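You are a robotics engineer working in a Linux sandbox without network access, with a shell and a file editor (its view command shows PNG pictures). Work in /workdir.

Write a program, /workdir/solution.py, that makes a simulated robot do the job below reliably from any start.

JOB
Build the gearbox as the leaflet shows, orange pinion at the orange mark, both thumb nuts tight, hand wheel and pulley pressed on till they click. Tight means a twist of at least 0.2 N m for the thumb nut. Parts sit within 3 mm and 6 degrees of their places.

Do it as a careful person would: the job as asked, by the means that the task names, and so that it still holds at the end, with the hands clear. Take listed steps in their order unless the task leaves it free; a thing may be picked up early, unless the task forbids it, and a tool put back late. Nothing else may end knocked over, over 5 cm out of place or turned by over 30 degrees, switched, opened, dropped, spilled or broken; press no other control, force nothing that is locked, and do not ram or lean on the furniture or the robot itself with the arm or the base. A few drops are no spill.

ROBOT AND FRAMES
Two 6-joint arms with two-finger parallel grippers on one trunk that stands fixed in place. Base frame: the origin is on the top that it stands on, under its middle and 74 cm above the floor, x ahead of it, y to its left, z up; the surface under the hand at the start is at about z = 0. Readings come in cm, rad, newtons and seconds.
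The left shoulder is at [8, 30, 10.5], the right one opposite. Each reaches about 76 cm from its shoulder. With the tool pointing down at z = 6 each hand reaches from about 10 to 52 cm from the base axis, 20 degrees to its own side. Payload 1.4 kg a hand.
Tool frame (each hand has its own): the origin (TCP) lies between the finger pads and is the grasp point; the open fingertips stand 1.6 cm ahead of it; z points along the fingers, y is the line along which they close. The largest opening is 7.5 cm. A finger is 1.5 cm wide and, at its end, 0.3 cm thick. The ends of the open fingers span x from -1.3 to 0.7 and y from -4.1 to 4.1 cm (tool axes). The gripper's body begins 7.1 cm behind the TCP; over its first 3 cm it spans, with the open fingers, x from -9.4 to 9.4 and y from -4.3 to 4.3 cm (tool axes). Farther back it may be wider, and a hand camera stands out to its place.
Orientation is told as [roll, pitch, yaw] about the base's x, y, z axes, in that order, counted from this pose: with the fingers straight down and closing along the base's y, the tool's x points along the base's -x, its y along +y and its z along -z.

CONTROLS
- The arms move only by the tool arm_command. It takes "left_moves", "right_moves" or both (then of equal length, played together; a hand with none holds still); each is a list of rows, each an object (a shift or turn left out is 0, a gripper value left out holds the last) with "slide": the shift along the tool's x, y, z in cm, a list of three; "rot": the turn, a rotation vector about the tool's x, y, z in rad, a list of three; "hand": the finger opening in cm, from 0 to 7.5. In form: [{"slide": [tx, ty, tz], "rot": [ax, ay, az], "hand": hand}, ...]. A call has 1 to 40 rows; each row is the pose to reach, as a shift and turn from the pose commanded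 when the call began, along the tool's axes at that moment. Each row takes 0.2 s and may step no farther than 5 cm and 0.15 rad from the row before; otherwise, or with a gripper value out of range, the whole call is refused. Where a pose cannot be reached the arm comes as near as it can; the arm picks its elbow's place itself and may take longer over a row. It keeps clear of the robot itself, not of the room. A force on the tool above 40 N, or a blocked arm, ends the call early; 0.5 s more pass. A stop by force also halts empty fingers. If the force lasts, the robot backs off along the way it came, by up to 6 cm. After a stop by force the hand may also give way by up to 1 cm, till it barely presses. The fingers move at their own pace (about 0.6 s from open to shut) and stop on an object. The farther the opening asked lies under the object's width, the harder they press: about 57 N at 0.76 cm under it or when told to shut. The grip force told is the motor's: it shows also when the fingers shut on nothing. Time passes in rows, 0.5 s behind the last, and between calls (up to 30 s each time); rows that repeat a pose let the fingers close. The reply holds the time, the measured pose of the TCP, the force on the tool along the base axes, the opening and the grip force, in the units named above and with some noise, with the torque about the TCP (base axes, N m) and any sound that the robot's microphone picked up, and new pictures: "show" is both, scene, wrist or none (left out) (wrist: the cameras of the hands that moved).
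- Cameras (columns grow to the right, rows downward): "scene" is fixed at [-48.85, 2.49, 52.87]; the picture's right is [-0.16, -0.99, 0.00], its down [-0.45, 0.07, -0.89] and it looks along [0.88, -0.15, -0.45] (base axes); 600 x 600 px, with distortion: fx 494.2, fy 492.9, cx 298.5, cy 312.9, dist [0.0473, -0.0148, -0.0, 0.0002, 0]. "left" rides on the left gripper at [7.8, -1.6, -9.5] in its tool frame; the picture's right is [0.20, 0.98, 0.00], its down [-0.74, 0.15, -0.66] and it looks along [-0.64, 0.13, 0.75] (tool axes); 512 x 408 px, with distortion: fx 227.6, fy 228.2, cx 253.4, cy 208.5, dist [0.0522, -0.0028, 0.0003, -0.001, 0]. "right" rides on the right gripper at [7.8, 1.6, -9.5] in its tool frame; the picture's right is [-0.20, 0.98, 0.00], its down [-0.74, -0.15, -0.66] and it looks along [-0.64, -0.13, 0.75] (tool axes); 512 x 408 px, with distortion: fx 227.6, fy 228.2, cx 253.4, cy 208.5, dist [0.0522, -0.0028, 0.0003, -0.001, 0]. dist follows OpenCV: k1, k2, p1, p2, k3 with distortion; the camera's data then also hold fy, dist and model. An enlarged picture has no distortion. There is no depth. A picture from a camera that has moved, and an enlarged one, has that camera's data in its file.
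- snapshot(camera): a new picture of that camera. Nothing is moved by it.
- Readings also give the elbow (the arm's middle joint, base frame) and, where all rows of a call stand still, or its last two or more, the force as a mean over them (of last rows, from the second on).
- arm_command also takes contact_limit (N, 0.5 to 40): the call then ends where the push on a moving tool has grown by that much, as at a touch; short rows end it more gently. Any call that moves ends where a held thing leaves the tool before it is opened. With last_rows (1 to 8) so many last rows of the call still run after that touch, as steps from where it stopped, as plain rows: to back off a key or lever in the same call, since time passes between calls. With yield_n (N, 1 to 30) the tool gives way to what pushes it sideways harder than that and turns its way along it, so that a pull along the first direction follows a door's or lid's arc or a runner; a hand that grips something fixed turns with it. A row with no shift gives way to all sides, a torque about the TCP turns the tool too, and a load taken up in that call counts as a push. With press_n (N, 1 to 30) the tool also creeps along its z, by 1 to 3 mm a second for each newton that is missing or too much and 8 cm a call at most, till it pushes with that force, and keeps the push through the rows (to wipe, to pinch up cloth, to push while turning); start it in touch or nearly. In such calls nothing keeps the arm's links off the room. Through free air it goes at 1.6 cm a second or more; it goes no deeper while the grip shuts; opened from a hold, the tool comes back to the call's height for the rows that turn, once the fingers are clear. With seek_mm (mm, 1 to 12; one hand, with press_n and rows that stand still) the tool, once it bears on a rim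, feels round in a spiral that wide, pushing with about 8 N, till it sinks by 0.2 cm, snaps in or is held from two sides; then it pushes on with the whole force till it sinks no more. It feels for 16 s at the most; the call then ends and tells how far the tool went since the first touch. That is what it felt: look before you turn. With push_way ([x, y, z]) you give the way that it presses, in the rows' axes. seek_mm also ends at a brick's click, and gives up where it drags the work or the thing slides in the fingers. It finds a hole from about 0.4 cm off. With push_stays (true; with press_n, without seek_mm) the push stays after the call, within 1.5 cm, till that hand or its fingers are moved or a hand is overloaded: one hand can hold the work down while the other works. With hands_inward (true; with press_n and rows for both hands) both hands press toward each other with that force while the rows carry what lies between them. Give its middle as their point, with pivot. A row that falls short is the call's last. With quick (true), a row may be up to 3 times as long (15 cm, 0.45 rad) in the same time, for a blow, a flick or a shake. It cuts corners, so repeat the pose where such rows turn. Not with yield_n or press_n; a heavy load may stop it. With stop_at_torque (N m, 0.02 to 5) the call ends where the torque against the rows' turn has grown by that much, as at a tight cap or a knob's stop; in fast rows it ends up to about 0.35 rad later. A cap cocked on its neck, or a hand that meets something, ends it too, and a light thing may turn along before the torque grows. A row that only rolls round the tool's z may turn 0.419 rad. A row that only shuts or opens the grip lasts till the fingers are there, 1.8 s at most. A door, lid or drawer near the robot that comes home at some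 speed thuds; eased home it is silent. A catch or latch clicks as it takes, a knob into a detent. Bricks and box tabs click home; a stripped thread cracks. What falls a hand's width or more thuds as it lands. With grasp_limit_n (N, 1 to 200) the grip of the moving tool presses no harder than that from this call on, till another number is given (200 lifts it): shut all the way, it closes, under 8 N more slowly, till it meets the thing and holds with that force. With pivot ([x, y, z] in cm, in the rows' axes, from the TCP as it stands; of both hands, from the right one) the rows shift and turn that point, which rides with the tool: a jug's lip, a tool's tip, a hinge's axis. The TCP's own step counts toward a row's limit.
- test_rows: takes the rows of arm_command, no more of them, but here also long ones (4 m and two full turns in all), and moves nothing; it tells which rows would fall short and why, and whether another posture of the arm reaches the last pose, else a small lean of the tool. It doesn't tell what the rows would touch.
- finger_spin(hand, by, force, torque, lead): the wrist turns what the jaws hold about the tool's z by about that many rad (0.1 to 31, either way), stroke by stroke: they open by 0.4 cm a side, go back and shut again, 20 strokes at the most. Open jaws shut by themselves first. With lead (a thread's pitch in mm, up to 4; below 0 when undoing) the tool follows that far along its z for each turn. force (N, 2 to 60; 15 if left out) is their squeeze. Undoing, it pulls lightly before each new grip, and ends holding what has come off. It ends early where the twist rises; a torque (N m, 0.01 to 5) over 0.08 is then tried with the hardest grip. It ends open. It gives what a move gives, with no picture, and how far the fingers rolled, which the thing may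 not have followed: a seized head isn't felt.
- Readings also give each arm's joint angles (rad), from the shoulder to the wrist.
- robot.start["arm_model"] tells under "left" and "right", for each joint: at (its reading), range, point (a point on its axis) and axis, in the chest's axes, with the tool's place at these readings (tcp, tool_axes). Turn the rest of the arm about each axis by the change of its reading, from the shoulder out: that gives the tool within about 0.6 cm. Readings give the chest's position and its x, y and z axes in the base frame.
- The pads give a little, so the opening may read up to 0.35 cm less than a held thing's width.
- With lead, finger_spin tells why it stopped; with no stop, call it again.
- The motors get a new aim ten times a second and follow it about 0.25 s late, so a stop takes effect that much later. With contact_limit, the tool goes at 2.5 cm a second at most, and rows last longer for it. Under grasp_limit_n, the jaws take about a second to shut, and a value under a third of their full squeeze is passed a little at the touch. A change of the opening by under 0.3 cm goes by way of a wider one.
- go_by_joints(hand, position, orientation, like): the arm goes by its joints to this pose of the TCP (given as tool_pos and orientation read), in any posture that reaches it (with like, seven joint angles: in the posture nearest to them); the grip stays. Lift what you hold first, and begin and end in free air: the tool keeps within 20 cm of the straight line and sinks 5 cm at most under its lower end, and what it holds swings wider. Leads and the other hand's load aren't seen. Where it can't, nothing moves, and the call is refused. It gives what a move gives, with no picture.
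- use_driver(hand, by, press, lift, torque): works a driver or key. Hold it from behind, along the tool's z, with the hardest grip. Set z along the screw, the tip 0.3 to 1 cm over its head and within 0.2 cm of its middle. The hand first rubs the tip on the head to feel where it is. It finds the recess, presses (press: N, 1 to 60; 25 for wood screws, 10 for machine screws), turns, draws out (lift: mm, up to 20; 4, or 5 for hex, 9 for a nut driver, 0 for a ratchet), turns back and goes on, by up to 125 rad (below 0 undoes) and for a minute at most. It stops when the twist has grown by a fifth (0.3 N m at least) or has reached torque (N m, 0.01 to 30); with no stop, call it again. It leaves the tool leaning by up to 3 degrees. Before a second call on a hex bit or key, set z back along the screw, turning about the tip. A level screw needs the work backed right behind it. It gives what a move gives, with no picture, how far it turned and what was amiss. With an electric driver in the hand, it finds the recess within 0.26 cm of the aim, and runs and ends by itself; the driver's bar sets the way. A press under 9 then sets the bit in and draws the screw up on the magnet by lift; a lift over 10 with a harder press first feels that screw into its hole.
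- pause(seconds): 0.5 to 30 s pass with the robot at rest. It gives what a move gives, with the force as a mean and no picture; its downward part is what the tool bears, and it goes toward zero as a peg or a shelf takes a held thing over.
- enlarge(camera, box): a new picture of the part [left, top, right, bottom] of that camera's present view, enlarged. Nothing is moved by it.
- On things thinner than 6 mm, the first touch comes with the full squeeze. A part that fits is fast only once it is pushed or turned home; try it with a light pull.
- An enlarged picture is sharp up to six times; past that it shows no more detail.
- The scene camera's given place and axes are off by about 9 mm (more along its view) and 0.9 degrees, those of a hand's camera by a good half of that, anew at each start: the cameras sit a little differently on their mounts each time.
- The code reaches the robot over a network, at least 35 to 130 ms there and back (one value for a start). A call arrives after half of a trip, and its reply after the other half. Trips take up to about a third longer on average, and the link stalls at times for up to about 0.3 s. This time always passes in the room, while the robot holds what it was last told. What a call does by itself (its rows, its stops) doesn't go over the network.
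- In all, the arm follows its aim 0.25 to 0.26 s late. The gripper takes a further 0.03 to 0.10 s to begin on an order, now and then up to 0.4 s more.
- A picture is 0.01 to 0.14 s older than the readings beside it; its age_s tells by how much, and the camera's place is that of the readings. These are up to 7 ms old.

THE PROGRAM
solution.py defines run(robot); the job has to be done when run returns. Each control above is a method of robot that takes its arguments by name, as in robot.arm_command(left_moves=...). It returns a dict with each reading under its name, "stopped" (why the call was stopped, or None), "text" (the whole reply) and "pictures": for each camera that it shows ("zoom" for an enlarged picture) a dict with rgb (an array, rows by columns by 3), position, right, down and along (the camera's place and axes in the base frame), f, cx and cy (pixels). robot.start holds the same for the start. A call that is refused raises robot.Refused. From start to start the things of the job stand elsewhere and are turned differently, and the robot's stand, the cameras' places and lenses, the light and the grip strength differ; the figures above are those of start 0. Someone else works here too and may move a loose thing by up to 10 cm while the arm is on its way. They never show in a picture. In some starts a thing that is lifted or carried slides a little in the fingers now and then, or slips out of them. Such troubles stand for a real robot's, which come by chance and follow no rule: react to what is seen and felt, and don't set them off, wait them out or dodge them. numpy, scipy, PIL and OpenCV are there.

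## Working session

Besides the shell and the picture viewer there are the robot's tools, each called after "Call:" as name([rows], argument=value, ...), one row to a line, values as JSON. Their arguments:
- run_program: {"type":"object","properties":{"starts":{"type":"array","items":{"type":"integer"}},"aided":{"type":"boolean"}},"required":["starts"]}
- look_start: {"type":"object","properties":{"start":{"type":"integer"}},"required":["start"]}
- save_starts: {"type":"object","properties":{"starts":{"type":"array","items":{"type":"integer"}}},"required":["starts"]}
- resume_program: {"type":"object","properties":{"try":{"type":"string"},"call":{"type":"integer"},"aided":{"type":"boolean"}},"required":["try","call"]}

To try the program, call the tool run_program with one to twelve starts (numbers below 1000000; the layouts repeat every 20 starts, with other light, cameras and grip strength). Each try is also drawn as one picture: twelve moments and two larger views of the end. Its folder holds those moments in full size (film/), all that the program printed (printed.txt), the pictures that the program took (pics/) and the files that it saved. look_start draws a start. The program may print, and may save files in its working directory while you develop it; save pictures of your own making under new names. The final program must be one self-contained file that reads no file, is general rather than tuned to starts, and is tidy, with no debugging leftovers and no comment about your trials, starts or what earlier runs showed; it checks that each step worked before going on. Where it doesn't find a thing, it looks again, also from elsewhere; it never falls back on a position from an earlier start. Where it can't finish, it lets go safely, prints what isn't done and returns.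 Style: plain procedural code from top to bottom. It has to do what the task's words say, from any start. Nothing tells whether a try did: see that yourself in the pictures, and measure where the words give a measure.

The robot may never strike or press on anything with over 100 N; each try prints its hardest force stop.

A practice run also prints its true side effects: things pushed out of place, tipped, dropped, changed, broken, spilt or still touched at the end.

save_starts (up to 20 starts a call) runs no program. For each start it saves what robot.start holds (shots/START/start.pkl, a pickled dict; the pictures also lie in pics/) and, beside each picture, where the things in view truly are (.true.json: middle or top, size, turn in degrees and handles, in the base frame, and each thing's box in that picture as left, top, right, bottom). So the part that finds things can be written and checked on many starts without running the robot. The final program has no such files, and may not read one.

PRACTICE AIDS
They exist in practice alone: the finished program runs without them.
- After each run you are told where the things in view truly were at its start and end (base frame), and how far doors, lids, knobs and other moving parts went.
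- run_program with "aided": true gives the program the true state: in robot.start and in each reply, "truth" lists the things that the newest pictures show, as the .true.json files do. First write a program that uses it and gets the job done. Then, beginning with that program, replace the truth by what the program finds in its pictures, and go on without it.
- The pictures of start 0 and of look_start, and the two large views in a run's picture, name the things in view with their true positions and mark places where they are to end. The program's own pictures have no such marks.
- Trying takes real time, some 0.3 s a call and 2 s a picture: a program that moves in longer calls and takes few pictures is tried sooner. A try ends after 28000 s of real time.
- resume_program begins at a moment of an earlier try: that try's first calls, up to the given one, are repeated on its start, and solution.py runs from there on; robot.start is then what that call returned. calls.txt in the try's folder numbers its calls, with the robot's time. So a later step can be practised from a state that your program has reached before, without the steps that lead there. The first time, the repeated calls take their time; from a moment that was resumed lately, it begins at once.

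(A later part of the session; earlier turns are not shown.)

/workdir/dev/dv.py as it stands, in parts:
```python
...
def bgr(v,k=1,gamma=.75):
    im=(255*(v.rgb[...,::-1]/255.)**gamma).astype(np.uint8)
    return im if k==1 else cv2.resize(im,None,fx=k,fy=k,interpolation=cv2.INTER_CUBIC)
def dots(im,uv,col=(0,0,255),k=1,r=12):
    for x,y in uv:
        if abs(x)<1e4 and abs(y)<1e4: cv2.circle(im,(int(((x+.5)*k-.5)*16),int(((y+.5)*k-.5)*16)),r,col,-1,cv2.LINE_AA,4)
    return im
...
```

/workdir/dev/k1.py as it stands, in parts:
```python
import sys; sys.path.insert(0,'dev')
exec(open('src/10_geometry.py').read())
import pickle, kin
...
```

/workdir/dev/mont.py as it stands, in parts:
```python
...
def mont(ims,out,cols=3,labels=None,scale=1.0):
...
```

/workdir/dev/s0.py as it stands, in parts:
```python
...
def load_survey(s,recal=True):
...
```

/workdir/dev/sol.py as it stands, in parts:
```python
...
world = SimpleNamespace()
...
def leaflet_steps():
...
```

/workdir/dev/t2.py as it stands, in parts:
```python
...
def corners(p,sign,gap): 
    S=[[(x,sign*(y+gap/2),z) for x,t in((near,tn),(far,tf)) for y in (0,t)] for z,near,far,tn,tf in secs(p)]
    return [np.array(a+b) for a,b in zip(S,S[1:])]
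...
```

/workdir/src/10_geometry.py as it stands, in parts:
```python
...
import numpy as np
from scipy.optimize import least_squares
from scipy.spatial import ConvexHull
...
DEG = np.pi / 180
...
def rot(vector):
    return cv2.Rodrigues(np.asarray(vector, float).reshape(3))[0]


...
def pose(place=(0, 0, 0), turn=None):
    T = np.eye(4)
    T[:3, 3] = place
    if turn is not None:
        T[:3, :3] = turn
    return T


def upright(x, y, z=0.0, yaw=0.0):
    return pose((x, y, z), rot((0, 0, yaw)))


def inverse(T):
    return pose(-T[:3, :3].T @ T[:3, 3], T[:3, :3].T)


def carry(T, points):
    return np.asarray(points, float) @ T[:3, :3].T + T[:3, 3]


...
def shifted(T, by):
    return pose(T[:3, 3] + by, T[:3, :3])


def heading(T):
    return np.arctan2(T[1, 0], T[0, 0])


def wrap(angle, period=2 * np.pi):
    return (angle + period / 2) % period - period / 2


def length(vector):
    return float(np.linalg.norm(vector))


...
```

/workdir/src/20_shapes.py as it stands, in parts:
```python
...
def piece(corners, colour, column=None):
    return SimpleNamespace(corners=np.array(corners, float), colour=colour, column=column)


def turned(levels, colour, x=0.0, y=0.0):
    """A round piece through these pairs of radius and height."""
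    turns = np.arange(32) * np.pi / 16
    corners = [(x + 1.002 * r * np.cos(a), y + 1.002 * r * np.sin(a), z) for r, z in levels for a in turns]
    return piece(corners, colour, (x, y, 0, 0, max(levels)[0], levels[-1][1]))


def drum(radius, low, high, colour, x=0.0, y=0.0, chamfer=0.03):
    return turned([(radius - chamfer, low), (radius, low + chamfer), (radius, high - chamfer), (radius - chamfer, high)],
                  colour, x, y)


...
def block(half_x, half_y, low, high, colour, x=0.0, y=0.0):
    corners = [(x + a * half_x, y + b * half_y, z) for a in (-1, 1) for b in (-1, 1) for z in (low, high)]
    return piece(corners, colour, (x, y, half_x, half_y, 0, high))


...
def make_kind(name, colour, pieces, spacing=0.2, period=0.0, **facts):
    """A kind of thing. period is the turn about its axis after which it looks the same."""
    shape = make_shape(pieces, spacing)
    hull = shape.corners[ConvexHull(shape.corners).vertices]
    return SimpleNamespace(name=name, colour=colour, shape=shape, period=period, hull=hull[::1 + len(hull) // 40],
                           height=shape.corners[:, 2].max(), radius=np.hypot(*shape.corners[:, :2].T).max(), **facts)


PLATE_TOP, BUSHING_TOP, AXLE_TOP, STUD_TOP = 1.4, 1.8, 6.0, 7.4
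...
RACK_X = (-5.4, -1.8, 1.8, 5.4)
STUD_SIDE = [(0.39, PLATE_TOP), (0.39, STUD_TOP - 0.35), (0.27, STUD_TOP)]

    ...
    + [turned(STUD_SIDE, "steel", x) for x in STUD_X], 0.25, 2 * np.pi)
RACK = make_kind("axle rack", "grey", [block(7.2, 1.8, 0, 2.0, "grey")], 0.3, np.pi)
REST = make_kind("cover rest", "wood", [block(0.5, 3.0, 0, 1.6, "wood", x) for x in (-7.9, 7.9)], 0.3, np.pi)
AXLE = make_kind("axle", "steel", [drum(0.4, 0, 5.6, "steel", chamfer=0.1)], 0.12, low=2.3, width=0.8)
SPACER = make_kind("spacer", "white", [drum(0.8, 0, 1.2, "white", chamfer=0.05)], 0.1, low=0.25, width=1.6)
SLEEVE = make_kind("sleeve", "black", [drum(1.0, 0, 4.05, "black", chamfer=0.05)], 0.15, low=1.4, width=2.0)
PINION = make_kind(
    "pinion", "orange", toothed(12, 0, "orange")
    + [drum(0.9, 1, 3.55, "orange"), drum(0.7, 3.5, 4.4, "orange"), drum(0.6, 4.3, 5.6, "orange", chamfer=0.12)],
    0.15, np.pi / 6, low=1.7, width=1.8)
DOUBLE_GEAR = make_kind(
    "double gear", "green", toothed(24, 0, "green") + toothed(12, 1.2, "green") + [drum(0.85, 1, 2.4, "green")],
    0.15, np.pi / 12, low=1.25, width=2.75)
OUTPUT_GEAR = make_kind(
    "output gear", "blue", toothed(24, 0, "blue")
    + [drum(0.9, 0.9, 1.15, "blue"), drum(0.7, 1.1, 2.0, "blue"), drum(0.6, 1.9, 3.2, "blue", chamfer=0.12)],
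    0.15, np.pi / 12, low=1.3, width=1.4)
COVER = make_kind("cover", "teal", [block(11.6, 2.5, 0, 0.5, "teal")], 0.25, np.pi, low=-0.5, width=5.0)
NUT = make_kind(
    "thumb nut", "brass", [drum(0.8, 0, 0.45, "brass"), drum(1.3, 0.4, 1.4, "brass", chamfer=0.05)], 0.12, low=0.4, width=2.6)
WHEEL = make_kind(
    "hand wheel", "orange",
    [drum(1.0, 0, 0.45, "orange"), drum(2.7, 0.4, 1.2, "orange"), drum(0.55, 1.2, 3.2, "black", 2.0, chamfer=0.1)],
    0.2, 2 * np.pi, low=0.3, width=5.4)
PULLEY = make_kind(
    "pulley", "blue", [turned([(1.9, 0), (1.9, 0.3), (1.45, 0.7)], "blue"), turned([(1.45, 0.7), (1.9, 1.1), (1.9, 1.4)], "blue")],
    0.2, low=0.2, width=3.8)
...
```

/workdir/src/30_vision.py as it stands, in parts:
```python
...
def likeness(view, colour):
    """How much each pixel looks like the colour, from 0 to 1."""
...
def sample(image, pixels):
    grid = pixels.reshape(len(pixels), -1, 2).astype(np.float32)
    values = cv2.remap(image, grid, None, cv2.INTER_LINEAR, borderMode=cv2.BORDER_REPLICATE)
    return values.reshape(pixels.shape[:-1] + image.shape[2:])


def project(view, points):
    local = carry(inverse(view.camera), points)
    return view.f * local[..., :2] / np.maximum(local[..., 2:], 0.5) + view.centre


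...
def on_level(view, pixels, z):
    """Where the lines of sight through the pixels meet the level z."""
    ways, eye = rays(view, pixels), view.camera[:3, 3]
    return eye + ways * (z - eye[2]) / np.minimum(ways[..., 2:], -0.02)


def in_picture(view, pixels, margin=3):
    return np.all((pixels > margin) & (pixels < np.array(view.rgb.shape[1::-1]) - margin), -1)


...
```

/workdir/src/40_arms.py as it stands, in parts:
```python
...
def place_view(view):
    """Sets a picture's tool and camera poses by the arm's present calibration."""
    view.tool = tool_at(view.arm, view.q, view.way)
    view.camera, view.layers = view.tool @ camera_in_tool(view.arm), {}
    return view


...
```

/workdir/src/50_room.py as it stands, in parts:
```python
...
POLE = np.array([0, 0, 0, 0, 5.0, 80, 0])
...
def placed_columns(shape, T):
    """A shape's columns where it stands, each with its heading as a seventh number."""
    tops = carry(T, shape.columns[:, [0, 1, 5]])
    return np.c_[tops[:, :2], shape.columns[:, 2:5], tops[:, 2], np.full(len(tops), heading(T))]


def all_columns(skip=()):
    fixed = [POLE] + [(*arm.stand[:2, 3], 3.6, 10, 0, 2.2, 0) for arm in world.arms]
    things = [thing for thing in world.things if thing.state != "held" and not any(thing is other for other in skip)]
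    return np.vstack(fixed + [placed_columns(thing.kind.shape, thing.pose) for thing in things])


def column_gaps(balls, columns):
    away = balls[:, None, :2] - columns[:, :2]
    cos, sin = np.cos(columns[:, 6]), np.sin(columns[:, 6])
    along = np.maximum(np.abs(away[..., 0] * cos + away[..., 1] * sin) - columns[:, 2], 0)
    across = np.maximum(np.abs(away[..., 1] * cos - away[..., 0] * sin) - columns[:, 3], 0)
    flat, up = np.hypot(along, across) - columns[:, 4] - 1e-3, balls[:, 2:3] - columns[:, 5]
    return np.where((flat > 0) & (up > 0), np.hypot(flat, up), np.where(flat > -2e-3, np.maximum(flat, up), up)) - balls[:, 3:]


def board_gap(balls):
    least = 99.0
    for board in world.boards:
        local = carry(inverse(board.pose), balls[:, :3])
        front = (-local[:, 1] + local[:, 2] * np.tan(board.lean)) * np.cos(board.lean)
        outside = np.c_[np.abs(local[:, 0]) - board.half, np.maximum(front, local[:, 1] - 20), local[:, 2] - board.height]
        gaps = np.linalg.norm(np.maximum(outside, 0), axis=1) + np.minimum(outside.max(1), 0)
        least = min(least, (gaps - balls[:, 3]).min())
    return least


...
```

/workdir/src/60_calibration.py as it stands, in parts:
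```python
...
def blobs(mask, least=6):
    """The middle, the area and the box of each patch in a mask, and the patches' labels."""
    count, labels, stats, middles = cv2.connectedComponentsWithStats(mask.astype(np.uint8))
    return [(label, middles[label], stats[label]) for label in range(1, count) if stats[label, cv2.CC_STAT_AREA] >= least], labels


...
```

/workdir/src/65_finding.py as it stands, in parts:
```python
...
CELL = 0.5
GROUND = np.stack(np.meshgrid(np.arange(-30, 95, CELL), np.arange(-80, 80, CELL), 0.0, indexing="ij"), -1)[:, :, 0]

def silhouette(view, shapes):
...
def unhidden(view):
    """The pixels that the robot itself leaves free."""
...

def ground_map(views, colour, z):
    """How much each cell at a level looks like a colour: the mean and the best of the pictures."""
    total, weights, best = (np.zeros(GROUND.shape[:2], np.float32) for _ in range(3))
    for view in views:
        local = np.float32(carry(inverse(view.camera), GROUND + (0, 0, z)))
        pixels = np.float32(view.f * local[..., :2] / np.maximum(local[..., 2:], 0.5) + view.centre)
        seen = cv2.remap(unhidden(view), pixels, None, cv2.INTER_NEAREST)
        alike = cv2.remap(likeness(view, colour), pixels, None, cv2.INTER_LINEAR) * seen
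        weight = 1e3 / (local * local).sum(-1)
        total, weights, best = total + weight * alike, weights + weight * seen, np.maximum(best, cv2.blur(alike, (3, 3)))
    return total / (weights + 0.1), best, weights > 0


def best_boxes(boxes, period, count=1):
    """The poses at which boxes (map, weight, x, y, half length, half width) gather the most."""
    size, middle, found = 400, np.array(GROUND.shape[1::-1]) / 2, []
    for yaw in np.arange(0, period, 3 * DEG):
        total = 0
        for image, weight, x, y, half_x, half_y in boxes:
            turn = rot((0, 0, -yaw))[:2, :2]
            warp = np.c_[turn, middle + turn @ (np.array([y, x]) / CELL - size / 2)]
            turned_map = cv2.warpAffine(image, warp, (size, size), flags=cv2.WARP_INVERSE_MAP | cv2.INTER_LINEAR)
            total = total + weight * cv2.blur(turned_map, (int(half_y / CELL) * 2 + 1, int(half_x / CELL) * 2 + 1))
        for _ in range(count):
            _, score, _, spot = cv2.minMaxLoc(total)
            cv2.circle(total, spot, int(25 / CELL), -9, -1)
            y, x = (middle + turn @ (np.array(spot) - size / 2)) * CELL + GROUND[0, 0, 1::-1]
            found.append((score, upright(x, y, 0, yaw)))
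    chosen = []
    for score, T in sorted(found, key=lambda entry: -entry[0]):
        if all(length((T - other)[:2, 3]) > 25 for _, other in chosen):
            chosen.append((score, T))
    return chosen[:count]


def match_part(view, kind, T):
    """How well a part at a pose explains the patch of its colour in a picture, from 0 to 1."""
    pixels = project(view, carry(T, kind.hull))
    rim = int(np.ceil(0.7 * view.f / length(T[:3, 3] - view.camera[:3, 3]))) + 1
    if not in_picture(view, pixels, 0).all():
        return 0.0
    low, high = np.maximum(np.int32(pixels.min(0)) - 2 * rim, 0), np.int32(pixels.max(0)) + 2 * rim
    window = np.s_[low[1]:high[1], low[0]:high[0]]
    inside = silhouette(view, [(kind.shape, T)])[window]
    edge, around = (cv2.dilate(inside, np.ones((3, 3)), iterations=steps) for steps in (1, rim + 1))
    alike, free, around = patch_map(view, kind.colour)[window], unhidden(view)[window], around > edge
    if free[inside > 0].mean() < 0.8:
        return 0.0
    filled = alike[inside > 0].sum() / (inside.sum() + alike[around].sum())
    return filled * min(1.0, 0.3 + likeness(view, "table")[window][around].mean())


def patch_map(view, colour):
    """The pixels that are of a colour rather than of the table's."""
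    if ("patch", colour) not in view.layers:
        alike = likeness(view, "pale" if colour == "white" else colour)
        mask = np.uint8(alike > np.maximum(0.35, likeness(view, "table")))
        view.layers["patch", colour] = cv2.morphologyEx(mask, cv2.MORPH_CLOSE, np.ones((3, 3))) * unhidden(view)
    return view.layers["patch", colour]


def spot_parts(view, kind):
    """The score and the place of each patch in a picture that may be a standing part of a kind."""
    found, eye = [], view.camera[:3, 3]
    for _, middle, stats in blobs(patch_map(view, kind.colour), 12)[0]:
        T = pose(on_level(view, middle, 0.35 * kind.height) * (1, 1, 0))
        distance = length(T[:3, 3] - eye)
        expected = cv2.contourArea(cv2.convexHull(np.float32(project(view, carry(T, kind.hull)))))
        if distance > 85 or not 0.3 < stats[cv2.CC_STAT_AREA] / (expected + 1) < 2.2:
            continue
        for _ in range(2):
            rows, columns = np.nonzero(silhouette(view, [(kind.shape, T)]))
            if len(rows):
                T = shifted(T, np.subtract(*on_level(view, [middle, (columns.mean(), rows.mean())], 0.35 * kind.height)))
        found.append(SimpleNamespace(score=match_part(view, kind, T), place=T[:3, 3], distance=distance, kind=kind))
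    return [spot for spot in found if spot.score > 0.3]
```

View /tmp/m.png

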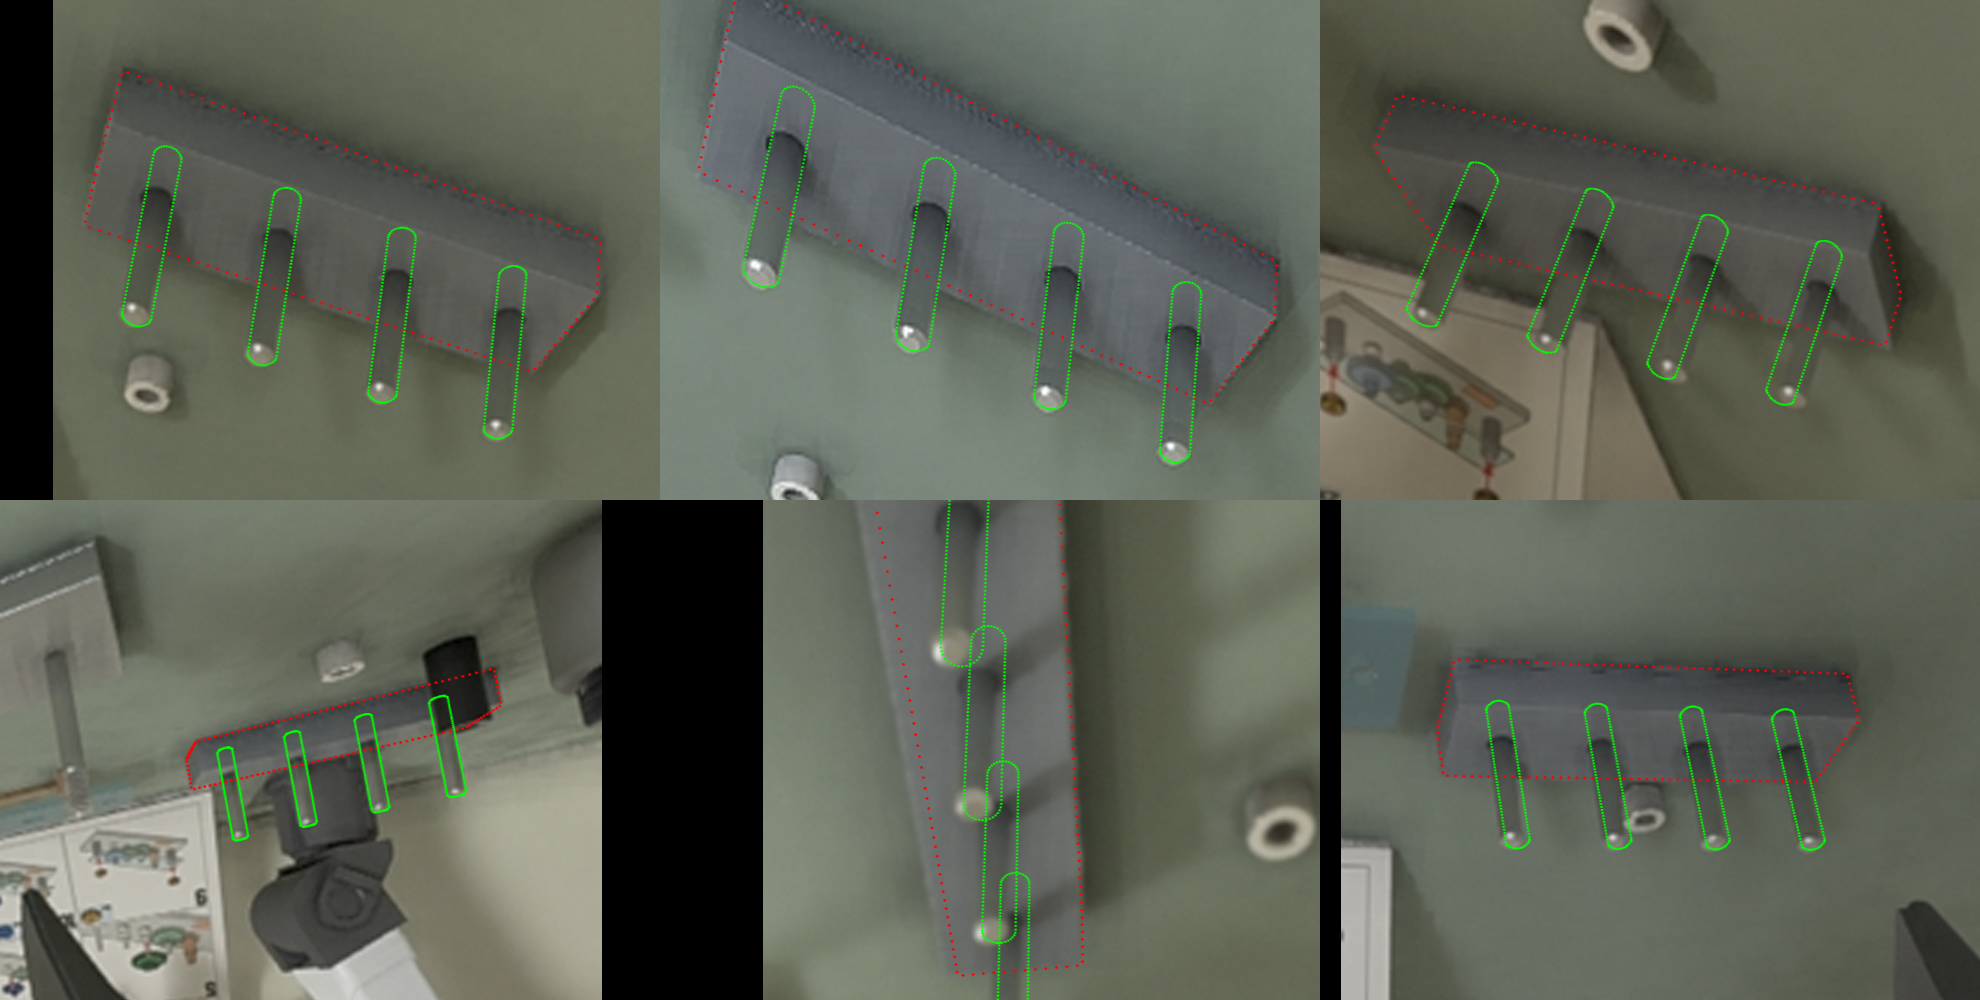

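```bash
cd /workdir; cat > /tmp/ed.py <<'E'
def sub(p,*pairs):
    p='/workdir/'+p; s=open(p).read()
    for a,b in zip(pairs[::2],pairs[1::2]):
        assert s.count(a)>=1,(p,a); s=s.replace(a,b)
    open(p,'w').write(s)
def cut(p,a,b,new):
    """replaces from the start of a up to the start of b (None: the end)"""
    p='/workdir/'+p; s=open(p).read(); i=s.index(a); j=len(s) if b is None else s.index(b,i+1)
    open(p,'w').write(s[:i]+new+s[j:])
E
cp /tmp/ed.py dev/ed.py; python3 - <<'E'
exec(open('/workdir/dev/ed.py').read())
sub('src/20_shapes.py',
'block(7.2, 1.8, 0, 2.0, "grey")','block(7.2, 2.0, 0, 2.0, "grey")',
'AXLE = make_kind("axle", "steel", [drum(0.4, 0, 5.6, "steel", chamfer=0.1)], 0.12, low=2.3, width=0.8)',
'''AXLE = make_kind(
    "axle", "steel", [turned([(0.3, 0), (0.4, 0.1), (0.4, 5.5)], "steel"), turned([(0.4, 5.5), (0.3, 5.6)], "bright steel")],
    0.2, low=2.3, width=0.8)''',
'''    "hand wheel", "orange",
    [drum(1.0, 0, 0.45, "orange"), drum(2.7, 0.4, 1.2, "orange"), drum(0.55, 1.2, 3.2, "black", 2.0, chamfer=0.1)],
    0.2, 2 * np.pi, low=0.3, width=5.4)''',
'''    "hand wheel", "orange", [drum(1.0, 0, 0.45, "orange"), piece(drum(2.7, 0.4, 1.2, "orange").corners, "orange", HANDLE_SWEEP)],
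    0.2, low=0.3, width=5.4)''',
'STUD_SIDE =','HANDLE_SWEEP = (0, 0, 0, 0, 2.7, 3.2)\nSTUD_SIDE =',
'height=shape.corners[:, 2].max()','height=shape.columns[:, 5].max()')
cut('src/65_finding.py','def ground_map','def best_boxes','''def patch_map(view, colour):
    """The pixels that are of a colour rather than of the table's."""
    if ("patch", colour) not in view.layers:
        alike = likeness(view, "pale" if colour == "white" else colour)
        mask = np.uint8(alike > np.maximum(0.35, likeness(view, "table")))
        view.layers["patch", colour] = cv2.morphologyEx(mask, cv2.MORPH_CLOSE, np.ones((3, 3))) * unhidden(view)
    return view.layers["patch", colour]


def match_part(view, kind, T):
    """How well a part at a pose explains the patch of its colour in a picture, from 0 to 1."""
    pixels = project(view, carry(T, kind.hull))
    rim = int(np.ceil(0.7 * view.f / length(T[:3, 3] - view.camera[:3, 3]))) + 1
    if in_picture(view, pixels, 0).mean() < 0.8:
        return 0.0
    low, high = np.maximum(np.int32(pixels.min(0)) - 2 * rim, 0), np.int32(pixels.max(0)) + 2 * rim
    window = np.s_[low[1]:high[1], low[0]:high[0]]
    inside, free = silhouette(view, [(kind.shape, T)])[window], unhidden(view)[window] > 0
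    edge, around = (cv2.dilate(inside, np.ones((3, 3)), iterations=steps) for steps in (1, rim + 1))
    alike, around = patch_map(view, kind.colour)[window], (around > edge) & free
    if (inside * free).sum() <= 0.6 * inside.sum() or not around.any():
        return 0.0
    filled = (alike * inside).sum() / ((inside * free).sum() + alike[around].sum())
    return filled * min(1.0, 0.3 + likeness(view, "table")[window][around].mean())


def spot_parts(view, kind):
    """The score and the place of each patch in a picture that may be a standing part of a kind."""
    found = []
    for _, middle, stats in blobs(patch_map(view, kind.colour), 12)[0]:
        T = pose(on_level(view, middle, 0.3 * kind.height) * (1, 1, 0))
        distance = length(T[:3, 3] - view.camera[:3, 3])
        expected = cv2.contourArea(cv2.convexHull(np.float32(project(view, carry(T, kind.hull)))))
        if distance > 85 or not 0.3 < stats[cv2.CC_STAT_AREA] / (expected + 1) < 2.2:
            continue
        rows, columns = np.nonzero(silhouette(view, [(kind.shape, T)]))
        if len(rows):
            T = shifted(T, np.subtract(*on_level(view, [middle, (columns.mean(), rows.mean())], 0.3 * kind.height)))
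            found.append(SimpleNamespace(score=match_part(view, kind, T), place=T[:3, 3], distance=distance, kind=kind))
    return [spot for spot in found if spot.score > 0.3]


def scan(views, kinds=()):
    """Maps of how much the table's cells look like each colour at its level, and the spotted parts."""
    sums, weights = ({colour: np.zeros(GROUND.shape[:2], np.float32) for colour in LEVELS} for _ in range(2))
    spots = []
    for view in views:
        place_view(view)
        for colour, z in LEVELS.items():
            local = cv2.transform(GROUND, (inverse(view.camera) @ pose((0, 0, z)))[:3])
            pixels = np.float32(view.f * local[..., :2] / np.maximum(local[..., 2:], 0.5) + view.centre)
            weight = cv2.remap(unhidden(view), pixels, None, cv2.INTER_NEAREST) * 1e3 / np.einsum("ijk,ijk->ij", local, local)
            sums[colour] += weight * cv2.remap(likeness(view, colour), pixels, None, cv2.INTER_LINEAR)
            weights[colour] += weight
        spots += [spot for kind in kinds for spot in spot_parts(view, kind)]
        view.layers = {}
    return {colour: sums[colour] / (weights[colour] + 0.1) for colour in LEVELS}, spots


''')
sub('src/65_finding.py','GROUND = np.stack(np.meshgrid(np.arange(-30, 95, CELL), np.arange(-80, 80, CELL), 0.0, indexing="ij"), -1)[:, :, 0]',
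'''GROUND = np.float32(np.stack(np.meshgrid(np.arange(-30, 95, CELL), np.arange(-85, 85, CELL), 0, indexing="ij"), -1)[:, :, 0])
LEVELS = {"table": 0, "white": 0, "plate": PLATE_TOP, "orange": PLATE_TOP, "grey": 2.0, "teal": 2.1}
ROUND_PARTS = (SPACER, SLEEVE, PINION, DOUBLE_GEAR, OUTPUT_GEAR, NUT, WHEEL, PULLEY)''')
cut('src/65_finding.py','def best_boxes',None,'''def best_boxes(boxes, period, count=1):
    """The scores and poses at which boxes (map, weight, x, y, half length, half width) gather the most."""
    size, middle, found = 400, np.array(GROUND.shape[1::-1]) / 2, []
    for yaw in np.arange(0, period, 2.5 * DEG):
        turn, total = rot((0, 0, -yaw))[:2, :2], 0
        for image, weight, x, y, half_x, half_y in boxes:
            warp = np.c_[turn, middle + turn @ (np.array([y, x]) / CELL - size / 2)]
            turned_map = cv2.warpAffine(image, warp, (size, size), flags=cv2.WARP_INVERSE_MAP | cv2.INTER_LINEAR)
            total = total + weight * cv2.blur(turned_map, (int(half_y / CELL) * 2 + 1, int(half_x / CELL) * 2 + 1))
        for _ in range(count):
            _, score, _, spot = cv2.minMaxLoc(total)
            cv2.circle(total, spot, int(30 / CELL), -9, -1)
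            y, x = (middle + turn @ (np.array(spot) - size / 2)) * CELL + GROUND[0, 0, 1::-1]
            found.append((score, upright(x, y, 0, yaw)))
    chosen = []
    for score, T in sorted(found, key=lambda entry: -entry[0]):
        if all(length((T - other)[:2, 3]) > 30 for _, other in chosen):
            chosen.append((score, T))
    return chosen[:count]


def note_boards(maps):
    """Notes the leaflets, which lean back from a straight foot on the table, and the wall behind them."""
    paper, table = maps["white"] - maps["table"], maps["table"]
    found = best_boxes([(paper, 1, 0, 2.5, 21, 2), (table, 1.5, 0, -1.5, 21, 1),
                        (table, 0.6, 23.5, 2, 1.5, 2), (table, 0.6, -23.5, 2, 1.5, 2)], 2 * np.pi, 3)
    dlog("leaflets", [(round(s, 2), T[:2, 3], round(heading(T) / DEG)) for s, T in found])  #D
    first = found[0][1]
    in_line = [T for _, T in found if abs(carry(inverse(first), T[:3, 3])[1]) < 7 and abs(wrap(heading(T) - heading(first))) < 0.2]
    world.boards = [SimpleNamespace(pose=T, half=22.0, lean=24 * DEG, height=28.0) for T in in_line]
    world.boards.append(SimpleNamespace(pose=first @ pose((0, 18, 0)), half=200.0, lean=0.0, height=200.0))


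def lost(kind):
    return [thing for thing in world.things if thing.kind is kind and thing.state == "lost"]


def only(kind):
    return next(thing for thing in world.things if thing.kind is kind)


def note_rack(maps):
    feet = column_gaps(np.c_[GROUND.reshape(-1, 3), np.zeros(GROUND.size // 3)], robot_columns()).min(1) < 0.5
    grey, table = (maps["grey"] - 0.3 * maps["white"]) * ~feet.reshape(GROUND.shape[:2]), maps["table"]
    found = best_boxes([(grey, 1.6, 0, 0, 7, 1.5), (grey, -0.6, 0, 0, 9, 3.5), (table, 0.5, 0, 0, 11, 5.5)], np.pi, 2)
    dlog("rack", [(round(s, 2), T[:2, 3], round(heading(T) / DEG)) for s, T in found])  #D
    return found


def note_cover(maps):
    (score, T), = best_boxes([(maps["teal"], 2, 0, 0, 11.5, 2.5), (maps["teal"], -1, 0, 0, 13.5, 4.5)], np.pi)
    dlog("cover %.2f" % score, T[:2, 3], heading(T) / DEG)  #D
    if score > 0.55:
        for thing, z, state in ((only(REST), 0, "fixed"), (only(COVER), REST.height, "loose")):
            thing.pose, thing.state = shifted(T, (0, 0, z)), state


def note_round_parts(spots):
    """Shares the places at which parts were spotted among the lost parts, for the best scores."""
    columns, groups = all_columns(), []
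    for spot in sorted(spots, key=lambda spot: spot.distance / spot.score ** 2):
        ball = np.r_[spot.place, 0][None]
        if column_gaps(ball, columns).min() < 0.3 or board_gap(ball) < 0.5:
            continue
        near = [group for group in groups if group[0].kind.colour == spot.kind.colour
                and length(group[0].place - spot.place) < 0.5 + spot.kind.radius * 0.7 + 0.01 * spot.distance]
        if near:
            near[0].append(spot)
        else:
            groups.append([spot])
    wanted = [thing for kind in ROUND_PARTS for thing in lost(kind)]
    alike = [[[spot for spot in group if spot.kind is thing.kind] for group in groups] for thing in wanted]
    scores = np.array([[sum(spot.score for spot in own[:4]) / (len(own[:4]) + 0.25) for own in row] for row in alike])
    for row, column in zip(*linear_sum_assignment(-scores.reshape(len(wanted), len(groups)))):
        dlog("  ", wanted[row].kind.name, "%.2f" % scores[row, column], [spot.place[:2] for spot in alike[row][column][:1]], len(alike[row][column]))  #D
        if scores[row, column] > 0.52:
            wanted[row].pose, wanted[row].state = pose(alike[row][column][0].place), "loose"
''')
sub('src/10_geometry.py','import least_squares','import least_squares, linear_sum_assignment')
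cut('src/50_room.py','def all_columns','def column_gaps','''def robot_columns():
    return np.array([POLE] + [(*arm.stand[:2, 3], 3.6, 10, 0, 2.2, 0) for arm in world.arms])


def standing_things(skip=()):
    return [thing for thing in world.things if thing.state not in ("held", "lost") and not any(thing is other for other in skip)]


def all_columns(skip=()):
    return np.vstack([robot_columns()] + [placed_columns(thing.kind.shape, thing.pose) for thing in standing_things(skip)])


''')
sub('src/50_room.py','''    least = 99.0
    for board''','''    least = 99.0
    for board''')
E
cat > /tmp/a.py <<'E'
exec(open('/workdir/dev/s0.py').read())
np.set_printoptions(precision=1)
def dlog(*a):
    if a[0]!='  ': print(*a)
    else: L.append(a)
ims=[]
for s in map(int,sys.argv[1:]):
    vs,base,T=load_survey(s); vs=[v for v in vs if v.tag!='zoom']; t0=time.process_time(); L=[]; print('==',s)
    world.things=[world.base]+[SimpleNamespace(kind=k,pose=np.eye(4),state='lost') for k in [RACK,REST]+[x.kind for x in leaflet_steps()]]
    maps,spots=scan(vs,ROUND_PARTS); note_boards(maps); note_cover(maps); r=note_rack(maps); only(RACK).pose=r[0][1]; only(RACK).state='fixed'; note_round_parts(spots)
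    print('rack err',r[0][1][:2,3]-np.mean(T['axle'],0),' '.join('%s%s:%s'%(a[1][:3],a[2][1:],'%.1f'%min([length(a[3][0]-p) for p in T.get(a[1],[])]+[9]) if a[3] else '-') for a in L),'cpu %.1f'%(time.process_time()-t0))
    B=world.boards[0].pose; P=carry(B,[(x,z*np.tan(24*DEG),z) for x in(-21.5,21.5) for z in np.arange(0,28.1,1)]+[(x,y,0) for x in np.arange(-40,40) for y in (0,18)])
    v=max(vs,key=lambda v:(sample(unhidden(v),project(v,P[:58]))*in_picture(v,project(v,P[:58]))).sum()); ims.append(dots(bgr(v),project(v,P),r=20))
mont(ims,'/tmp/m.png',4)
E
python3 /tmp/a.py 40 41 42 43 44 45 46 50 53 55 56 59
```

```text
== 40
leaflets [(2.83, array([44.5,  1.4]), -45), (2.44, array([ 25.4, -24.7]), -135), (2.3, array([ 27.9, -56.9]), 135)]
cover 1.08 [40.8 -6.1] 130.0
rack [(1.37, array([19.5, 10.2]), 140), (0.92, array([ 72.2, -48.3]), 140)]
rack err [ 0.1 -0.1] spa.82:0.5 spa.77:0.5 spa.74:0.4 spa.67:0.5 sle.76:0.2 sle.80:0.1 pin.75:0.2 dou.78:0.2 dou.77:0.2 out.71:0.0 thu.84:0.1 thu.72:9.0 han.74:9.0 pul.79:9.0 cpu 4.8
== 41
leaflets [(2.67, array([54.,  7.]), -90), (2.52, array([20.7,  8.5]), 150), (2.41, array([ 53.9, -59.8]), -98)]
cover 0.92 [46.1  3.8] 82.5
rack [(1.34, array([39., 35.]), 90), (1.2, array([ 36.6, -46.8]), 95)]
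rack err [-2.  -0.3] spa.80:0.2 spa.72:0.6 spa.79:0.2 spa.70:0.7 sle.68:0.3 sle.63:0.2 pin.85:0.3 dou.84:0.2 dou.84:0.5 out.69:0.1 thu.86:9.0 thu.82:0.4 han.79:9.0 pul.82:9.0 cpu 4.5
== 42
leaflets [(2.9, array([50.9, -2.8]), -45), (2.46, array([ 24.5, -27.7]), -115), (2.26, array([ 67.4, -31.7]), 155)]
cover 1.03 [39.9 -6.7] 135.0
rack [(1.39, array([19.2,  8.9]), 142), (0.94, array([ 71.8, -48.2]), 138)]
rack err [-0.1 -0.4] spa.82:0.1 spa.62:0.3 spa.59:0.6 spa.66:0.1 sle.74:0.2 sle.68:0.6 pin.78:0.2 dou.71:0.3 dou.71:0.1 out.75:0.1 thu.80:0.1 thu.76:6.5 han.84:9.0 pul.62:9.0 cpu 4.7
== 43
leaflets [(2.97, array([48.7, -2.1]), -48), (2.29, array([ 21.3, -14.4]), -48), (2.25, array([ 50.1, -58.3]), 130)]
cover 1.06 [33.6 -4.6] 135.0
rack [(1.36, array([21.2, 12.7]), 135), (1.0, array([ 72.1, -48.5]), 138)]
rack err [-0.2 -0.2] spa.81:0.1 spa.74:0.3 spa.72:0.4 spa.68:0.2 sle.79:0.2 sle.78:0.4 pin.75:0.4 dou.77:0.2 dou.73:0.3 out.74:0.3 thu.84:0.1 thu.83:5.5 han.81:9.0 pul.64:9.0 cpu 4.3
== 44
leaflets [(2.92, array([ 53.5, -13. ]), -90), (2.5, array([ 22.5, -14.6]), -43), (2.25, array([53.5, 52. ]), 5)]
cover 0.96 [43.4 -1.5] 87.5
rack [(1.36, array([35.8, 26.4]), 78), (1.12, array([ 37. , -56.5]), 90)]
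rack err [-0.9  0.1] spa.83:0.1 spa.84:0.2 spa.80:0.2 spa.70:0.2 sle.67:0.3 sle.77:0.2 pin.81:0.1 dou.89:0.0 dou.86:0.4 out.64:0.1 thu.84:0.0 thu.83:0.1 han.78:9.0 pul.81:9.0 cpu 4.6
== 45
leaflets [(2.96, array([48.4, -0.3]), -48), (2.45, array([ 22.2, -15.2]), -45), (2.43, array([ 70.9, -20.5]), -30)]
cover 0.98 [40.3 -6.4] 135.0
rack [(1.37, array([21.9,  7. ]), 138), (1.01, array([ 72.1, -48.5]), 138)]
rack err [-0.  -0.5] spa.83:0.1 spa.76:0.0 spa.67:0.2 spa.73:0.2 sle.72:0.2 sle.66:0.3 pin.83:0.2 dou.75:0.4 dou.72:0.3 out.77:0.3 thu.84:5.7 thu.83:0.1 han.73:9.0 pul.63:9.0 cpu 4.7
== 46
leaflets [(2.87, array([54.,  7.]), -90), (2.62, array([25.3, 16.7]), -88), (2.55, array([ 52.9, -59.7]), -98)]
cover 0.94 [45.3  6.4] 87.5
rack [(1.26, array([42.8, 32.4]), 82), (1.18, array([ 36.5, -47. ]), 90)]
rack err [-1.7 -0.4] spa.84:0.2 spa.83:0.2 spa.81:0.4 spa.76:0.2 sle.78:0.3 sle.64:9.0 pin.81:0.6 dou.87:0.2 dou.81:0.2 out.84:0.0 thu.84:0.2 thu.83:0.4 han.78:9.0 pul.78:9.0 cpu 4.8
== 50
leaflets [(3.01, array([46.6,  0.7]), -45), (2.54, array([ 30. , -24.4]), -45), (2.22, array([ 68.1, -43.2]), -50)]
cover 1.07 [36.5 -8.1] 122.49999999999999
rack [(1.42, array([20.5,  8.5]), 135), (1.05, array([ 72.1, -48.8]), 135)]
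rack err [-0.2 -0.4] spa.80:0.2 spa.86:0.6 spa.62:9.0 spa.78:0.2 sle.77:0.1 sle.69:0.3 pin.79:0.1 dou.74:0.4 dou.82:0.3 out.65:0.3 thu.83:7.6 thu.76:0.4 han.79:9.0 pul.74:9.0 cpu 4.7
== 53
leaflets [(2.93, array([ 53.5, -15. ]), -90), (2.33, array([ 61.3, -44. ]), -60), (2.33, array([15.1, -9.9]), -138)]
cover 1.05 [ 43.  -10.5] 90.0
rack [(1.41, array([44.5, 10. ]), 90), (1.14, array([ 36.3, -64.9]), 92)]
rack err [-2.  -0.1] spa.86:0.1 spa.78:0.2 spa.81:0.3 spa.74:0.4 sle.68:0.2 sle.57:9.0 pin.81:0.1 dou.87:0.1 dou.84:0.3 out.57:0.5 thu.81:0.1 thu.82:0.1 han.88:9.0 pul.84:9.0 cpu 5.2
== 55
leaflets [(2.71, array([ 53.5, -10. ]), -90), (2.35, array([ 60.9, -40.5]), -62), (2.25, array([59.2, 21.8]), -115)]
cover 0.91 [ 45.3 -13.9] 80.0
rack [(1.37, array([41.1, 14.7]), 100), (1.13, array([ 36.7, -66. ]), 98)]
rack err [-1.3 -0.8] spa.83:0.5 spa.83:0.9 spa.76:0.7 spa.60:0.4 sle.75:0.2 sle.72:0.2 pin.75:0.5 dou.88:0.6 dou.78:0.3 out.80:0.3 thu.85:0.2 thu.80:7.3 han.82:9.0 pul.68:9.0 cpu 5.1
== 56
leaflets [(2.84, array([35.1, 25.4]), -3), (2.55, array([ 36., -12.]), 0), (2.27, array([66.2, 36.1]), 40)]
cover 0.97 [31.  13.5] 0.0
rack [(1.29, array([ 9. , 14.5]), 0), (0.95, array([83.5, -3.7]), 172)]
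rack err [ 0.4 -0.6] spa.76:0.3 spa.68:0.1 spa.63:0.2 spa.61:9.0 sle.65:0.1 sle.63:9.0 pin.72:0.7 dou.77:0.1 dou.74:0.3 out.65:0.4 thu.78:9.0 thu.73:9.0 han.77:9.0 pul.65:9.0 cpu 5.2
== 59
leaflets [(2.81, array([ 48.9, -48.3]), -93), (2.67, array([25.1, 47.5]), -100), (2.66, array([49.9, 25.3]), -88)]
cover 1.03 [42.1 28.4] 94.99999999999999
rack [(1.31, array([41. , 51.5]), 85), (1.2, array([ 32.5, -24.5]), 90)]
rack err [-1.4 -1.6] spa.82:1.1 spa.84:1.1 spa.75:1.4 spa.80:1.1 sle.67:9.0 sle.59:1.4 pin.73:1.8 dou.83:1.2 dou.86:1.3 out.78:2.0 thu.86:1.1 thu.84:9.0 han.88:9.0 pul.86:9.0 cpu 5.0
```

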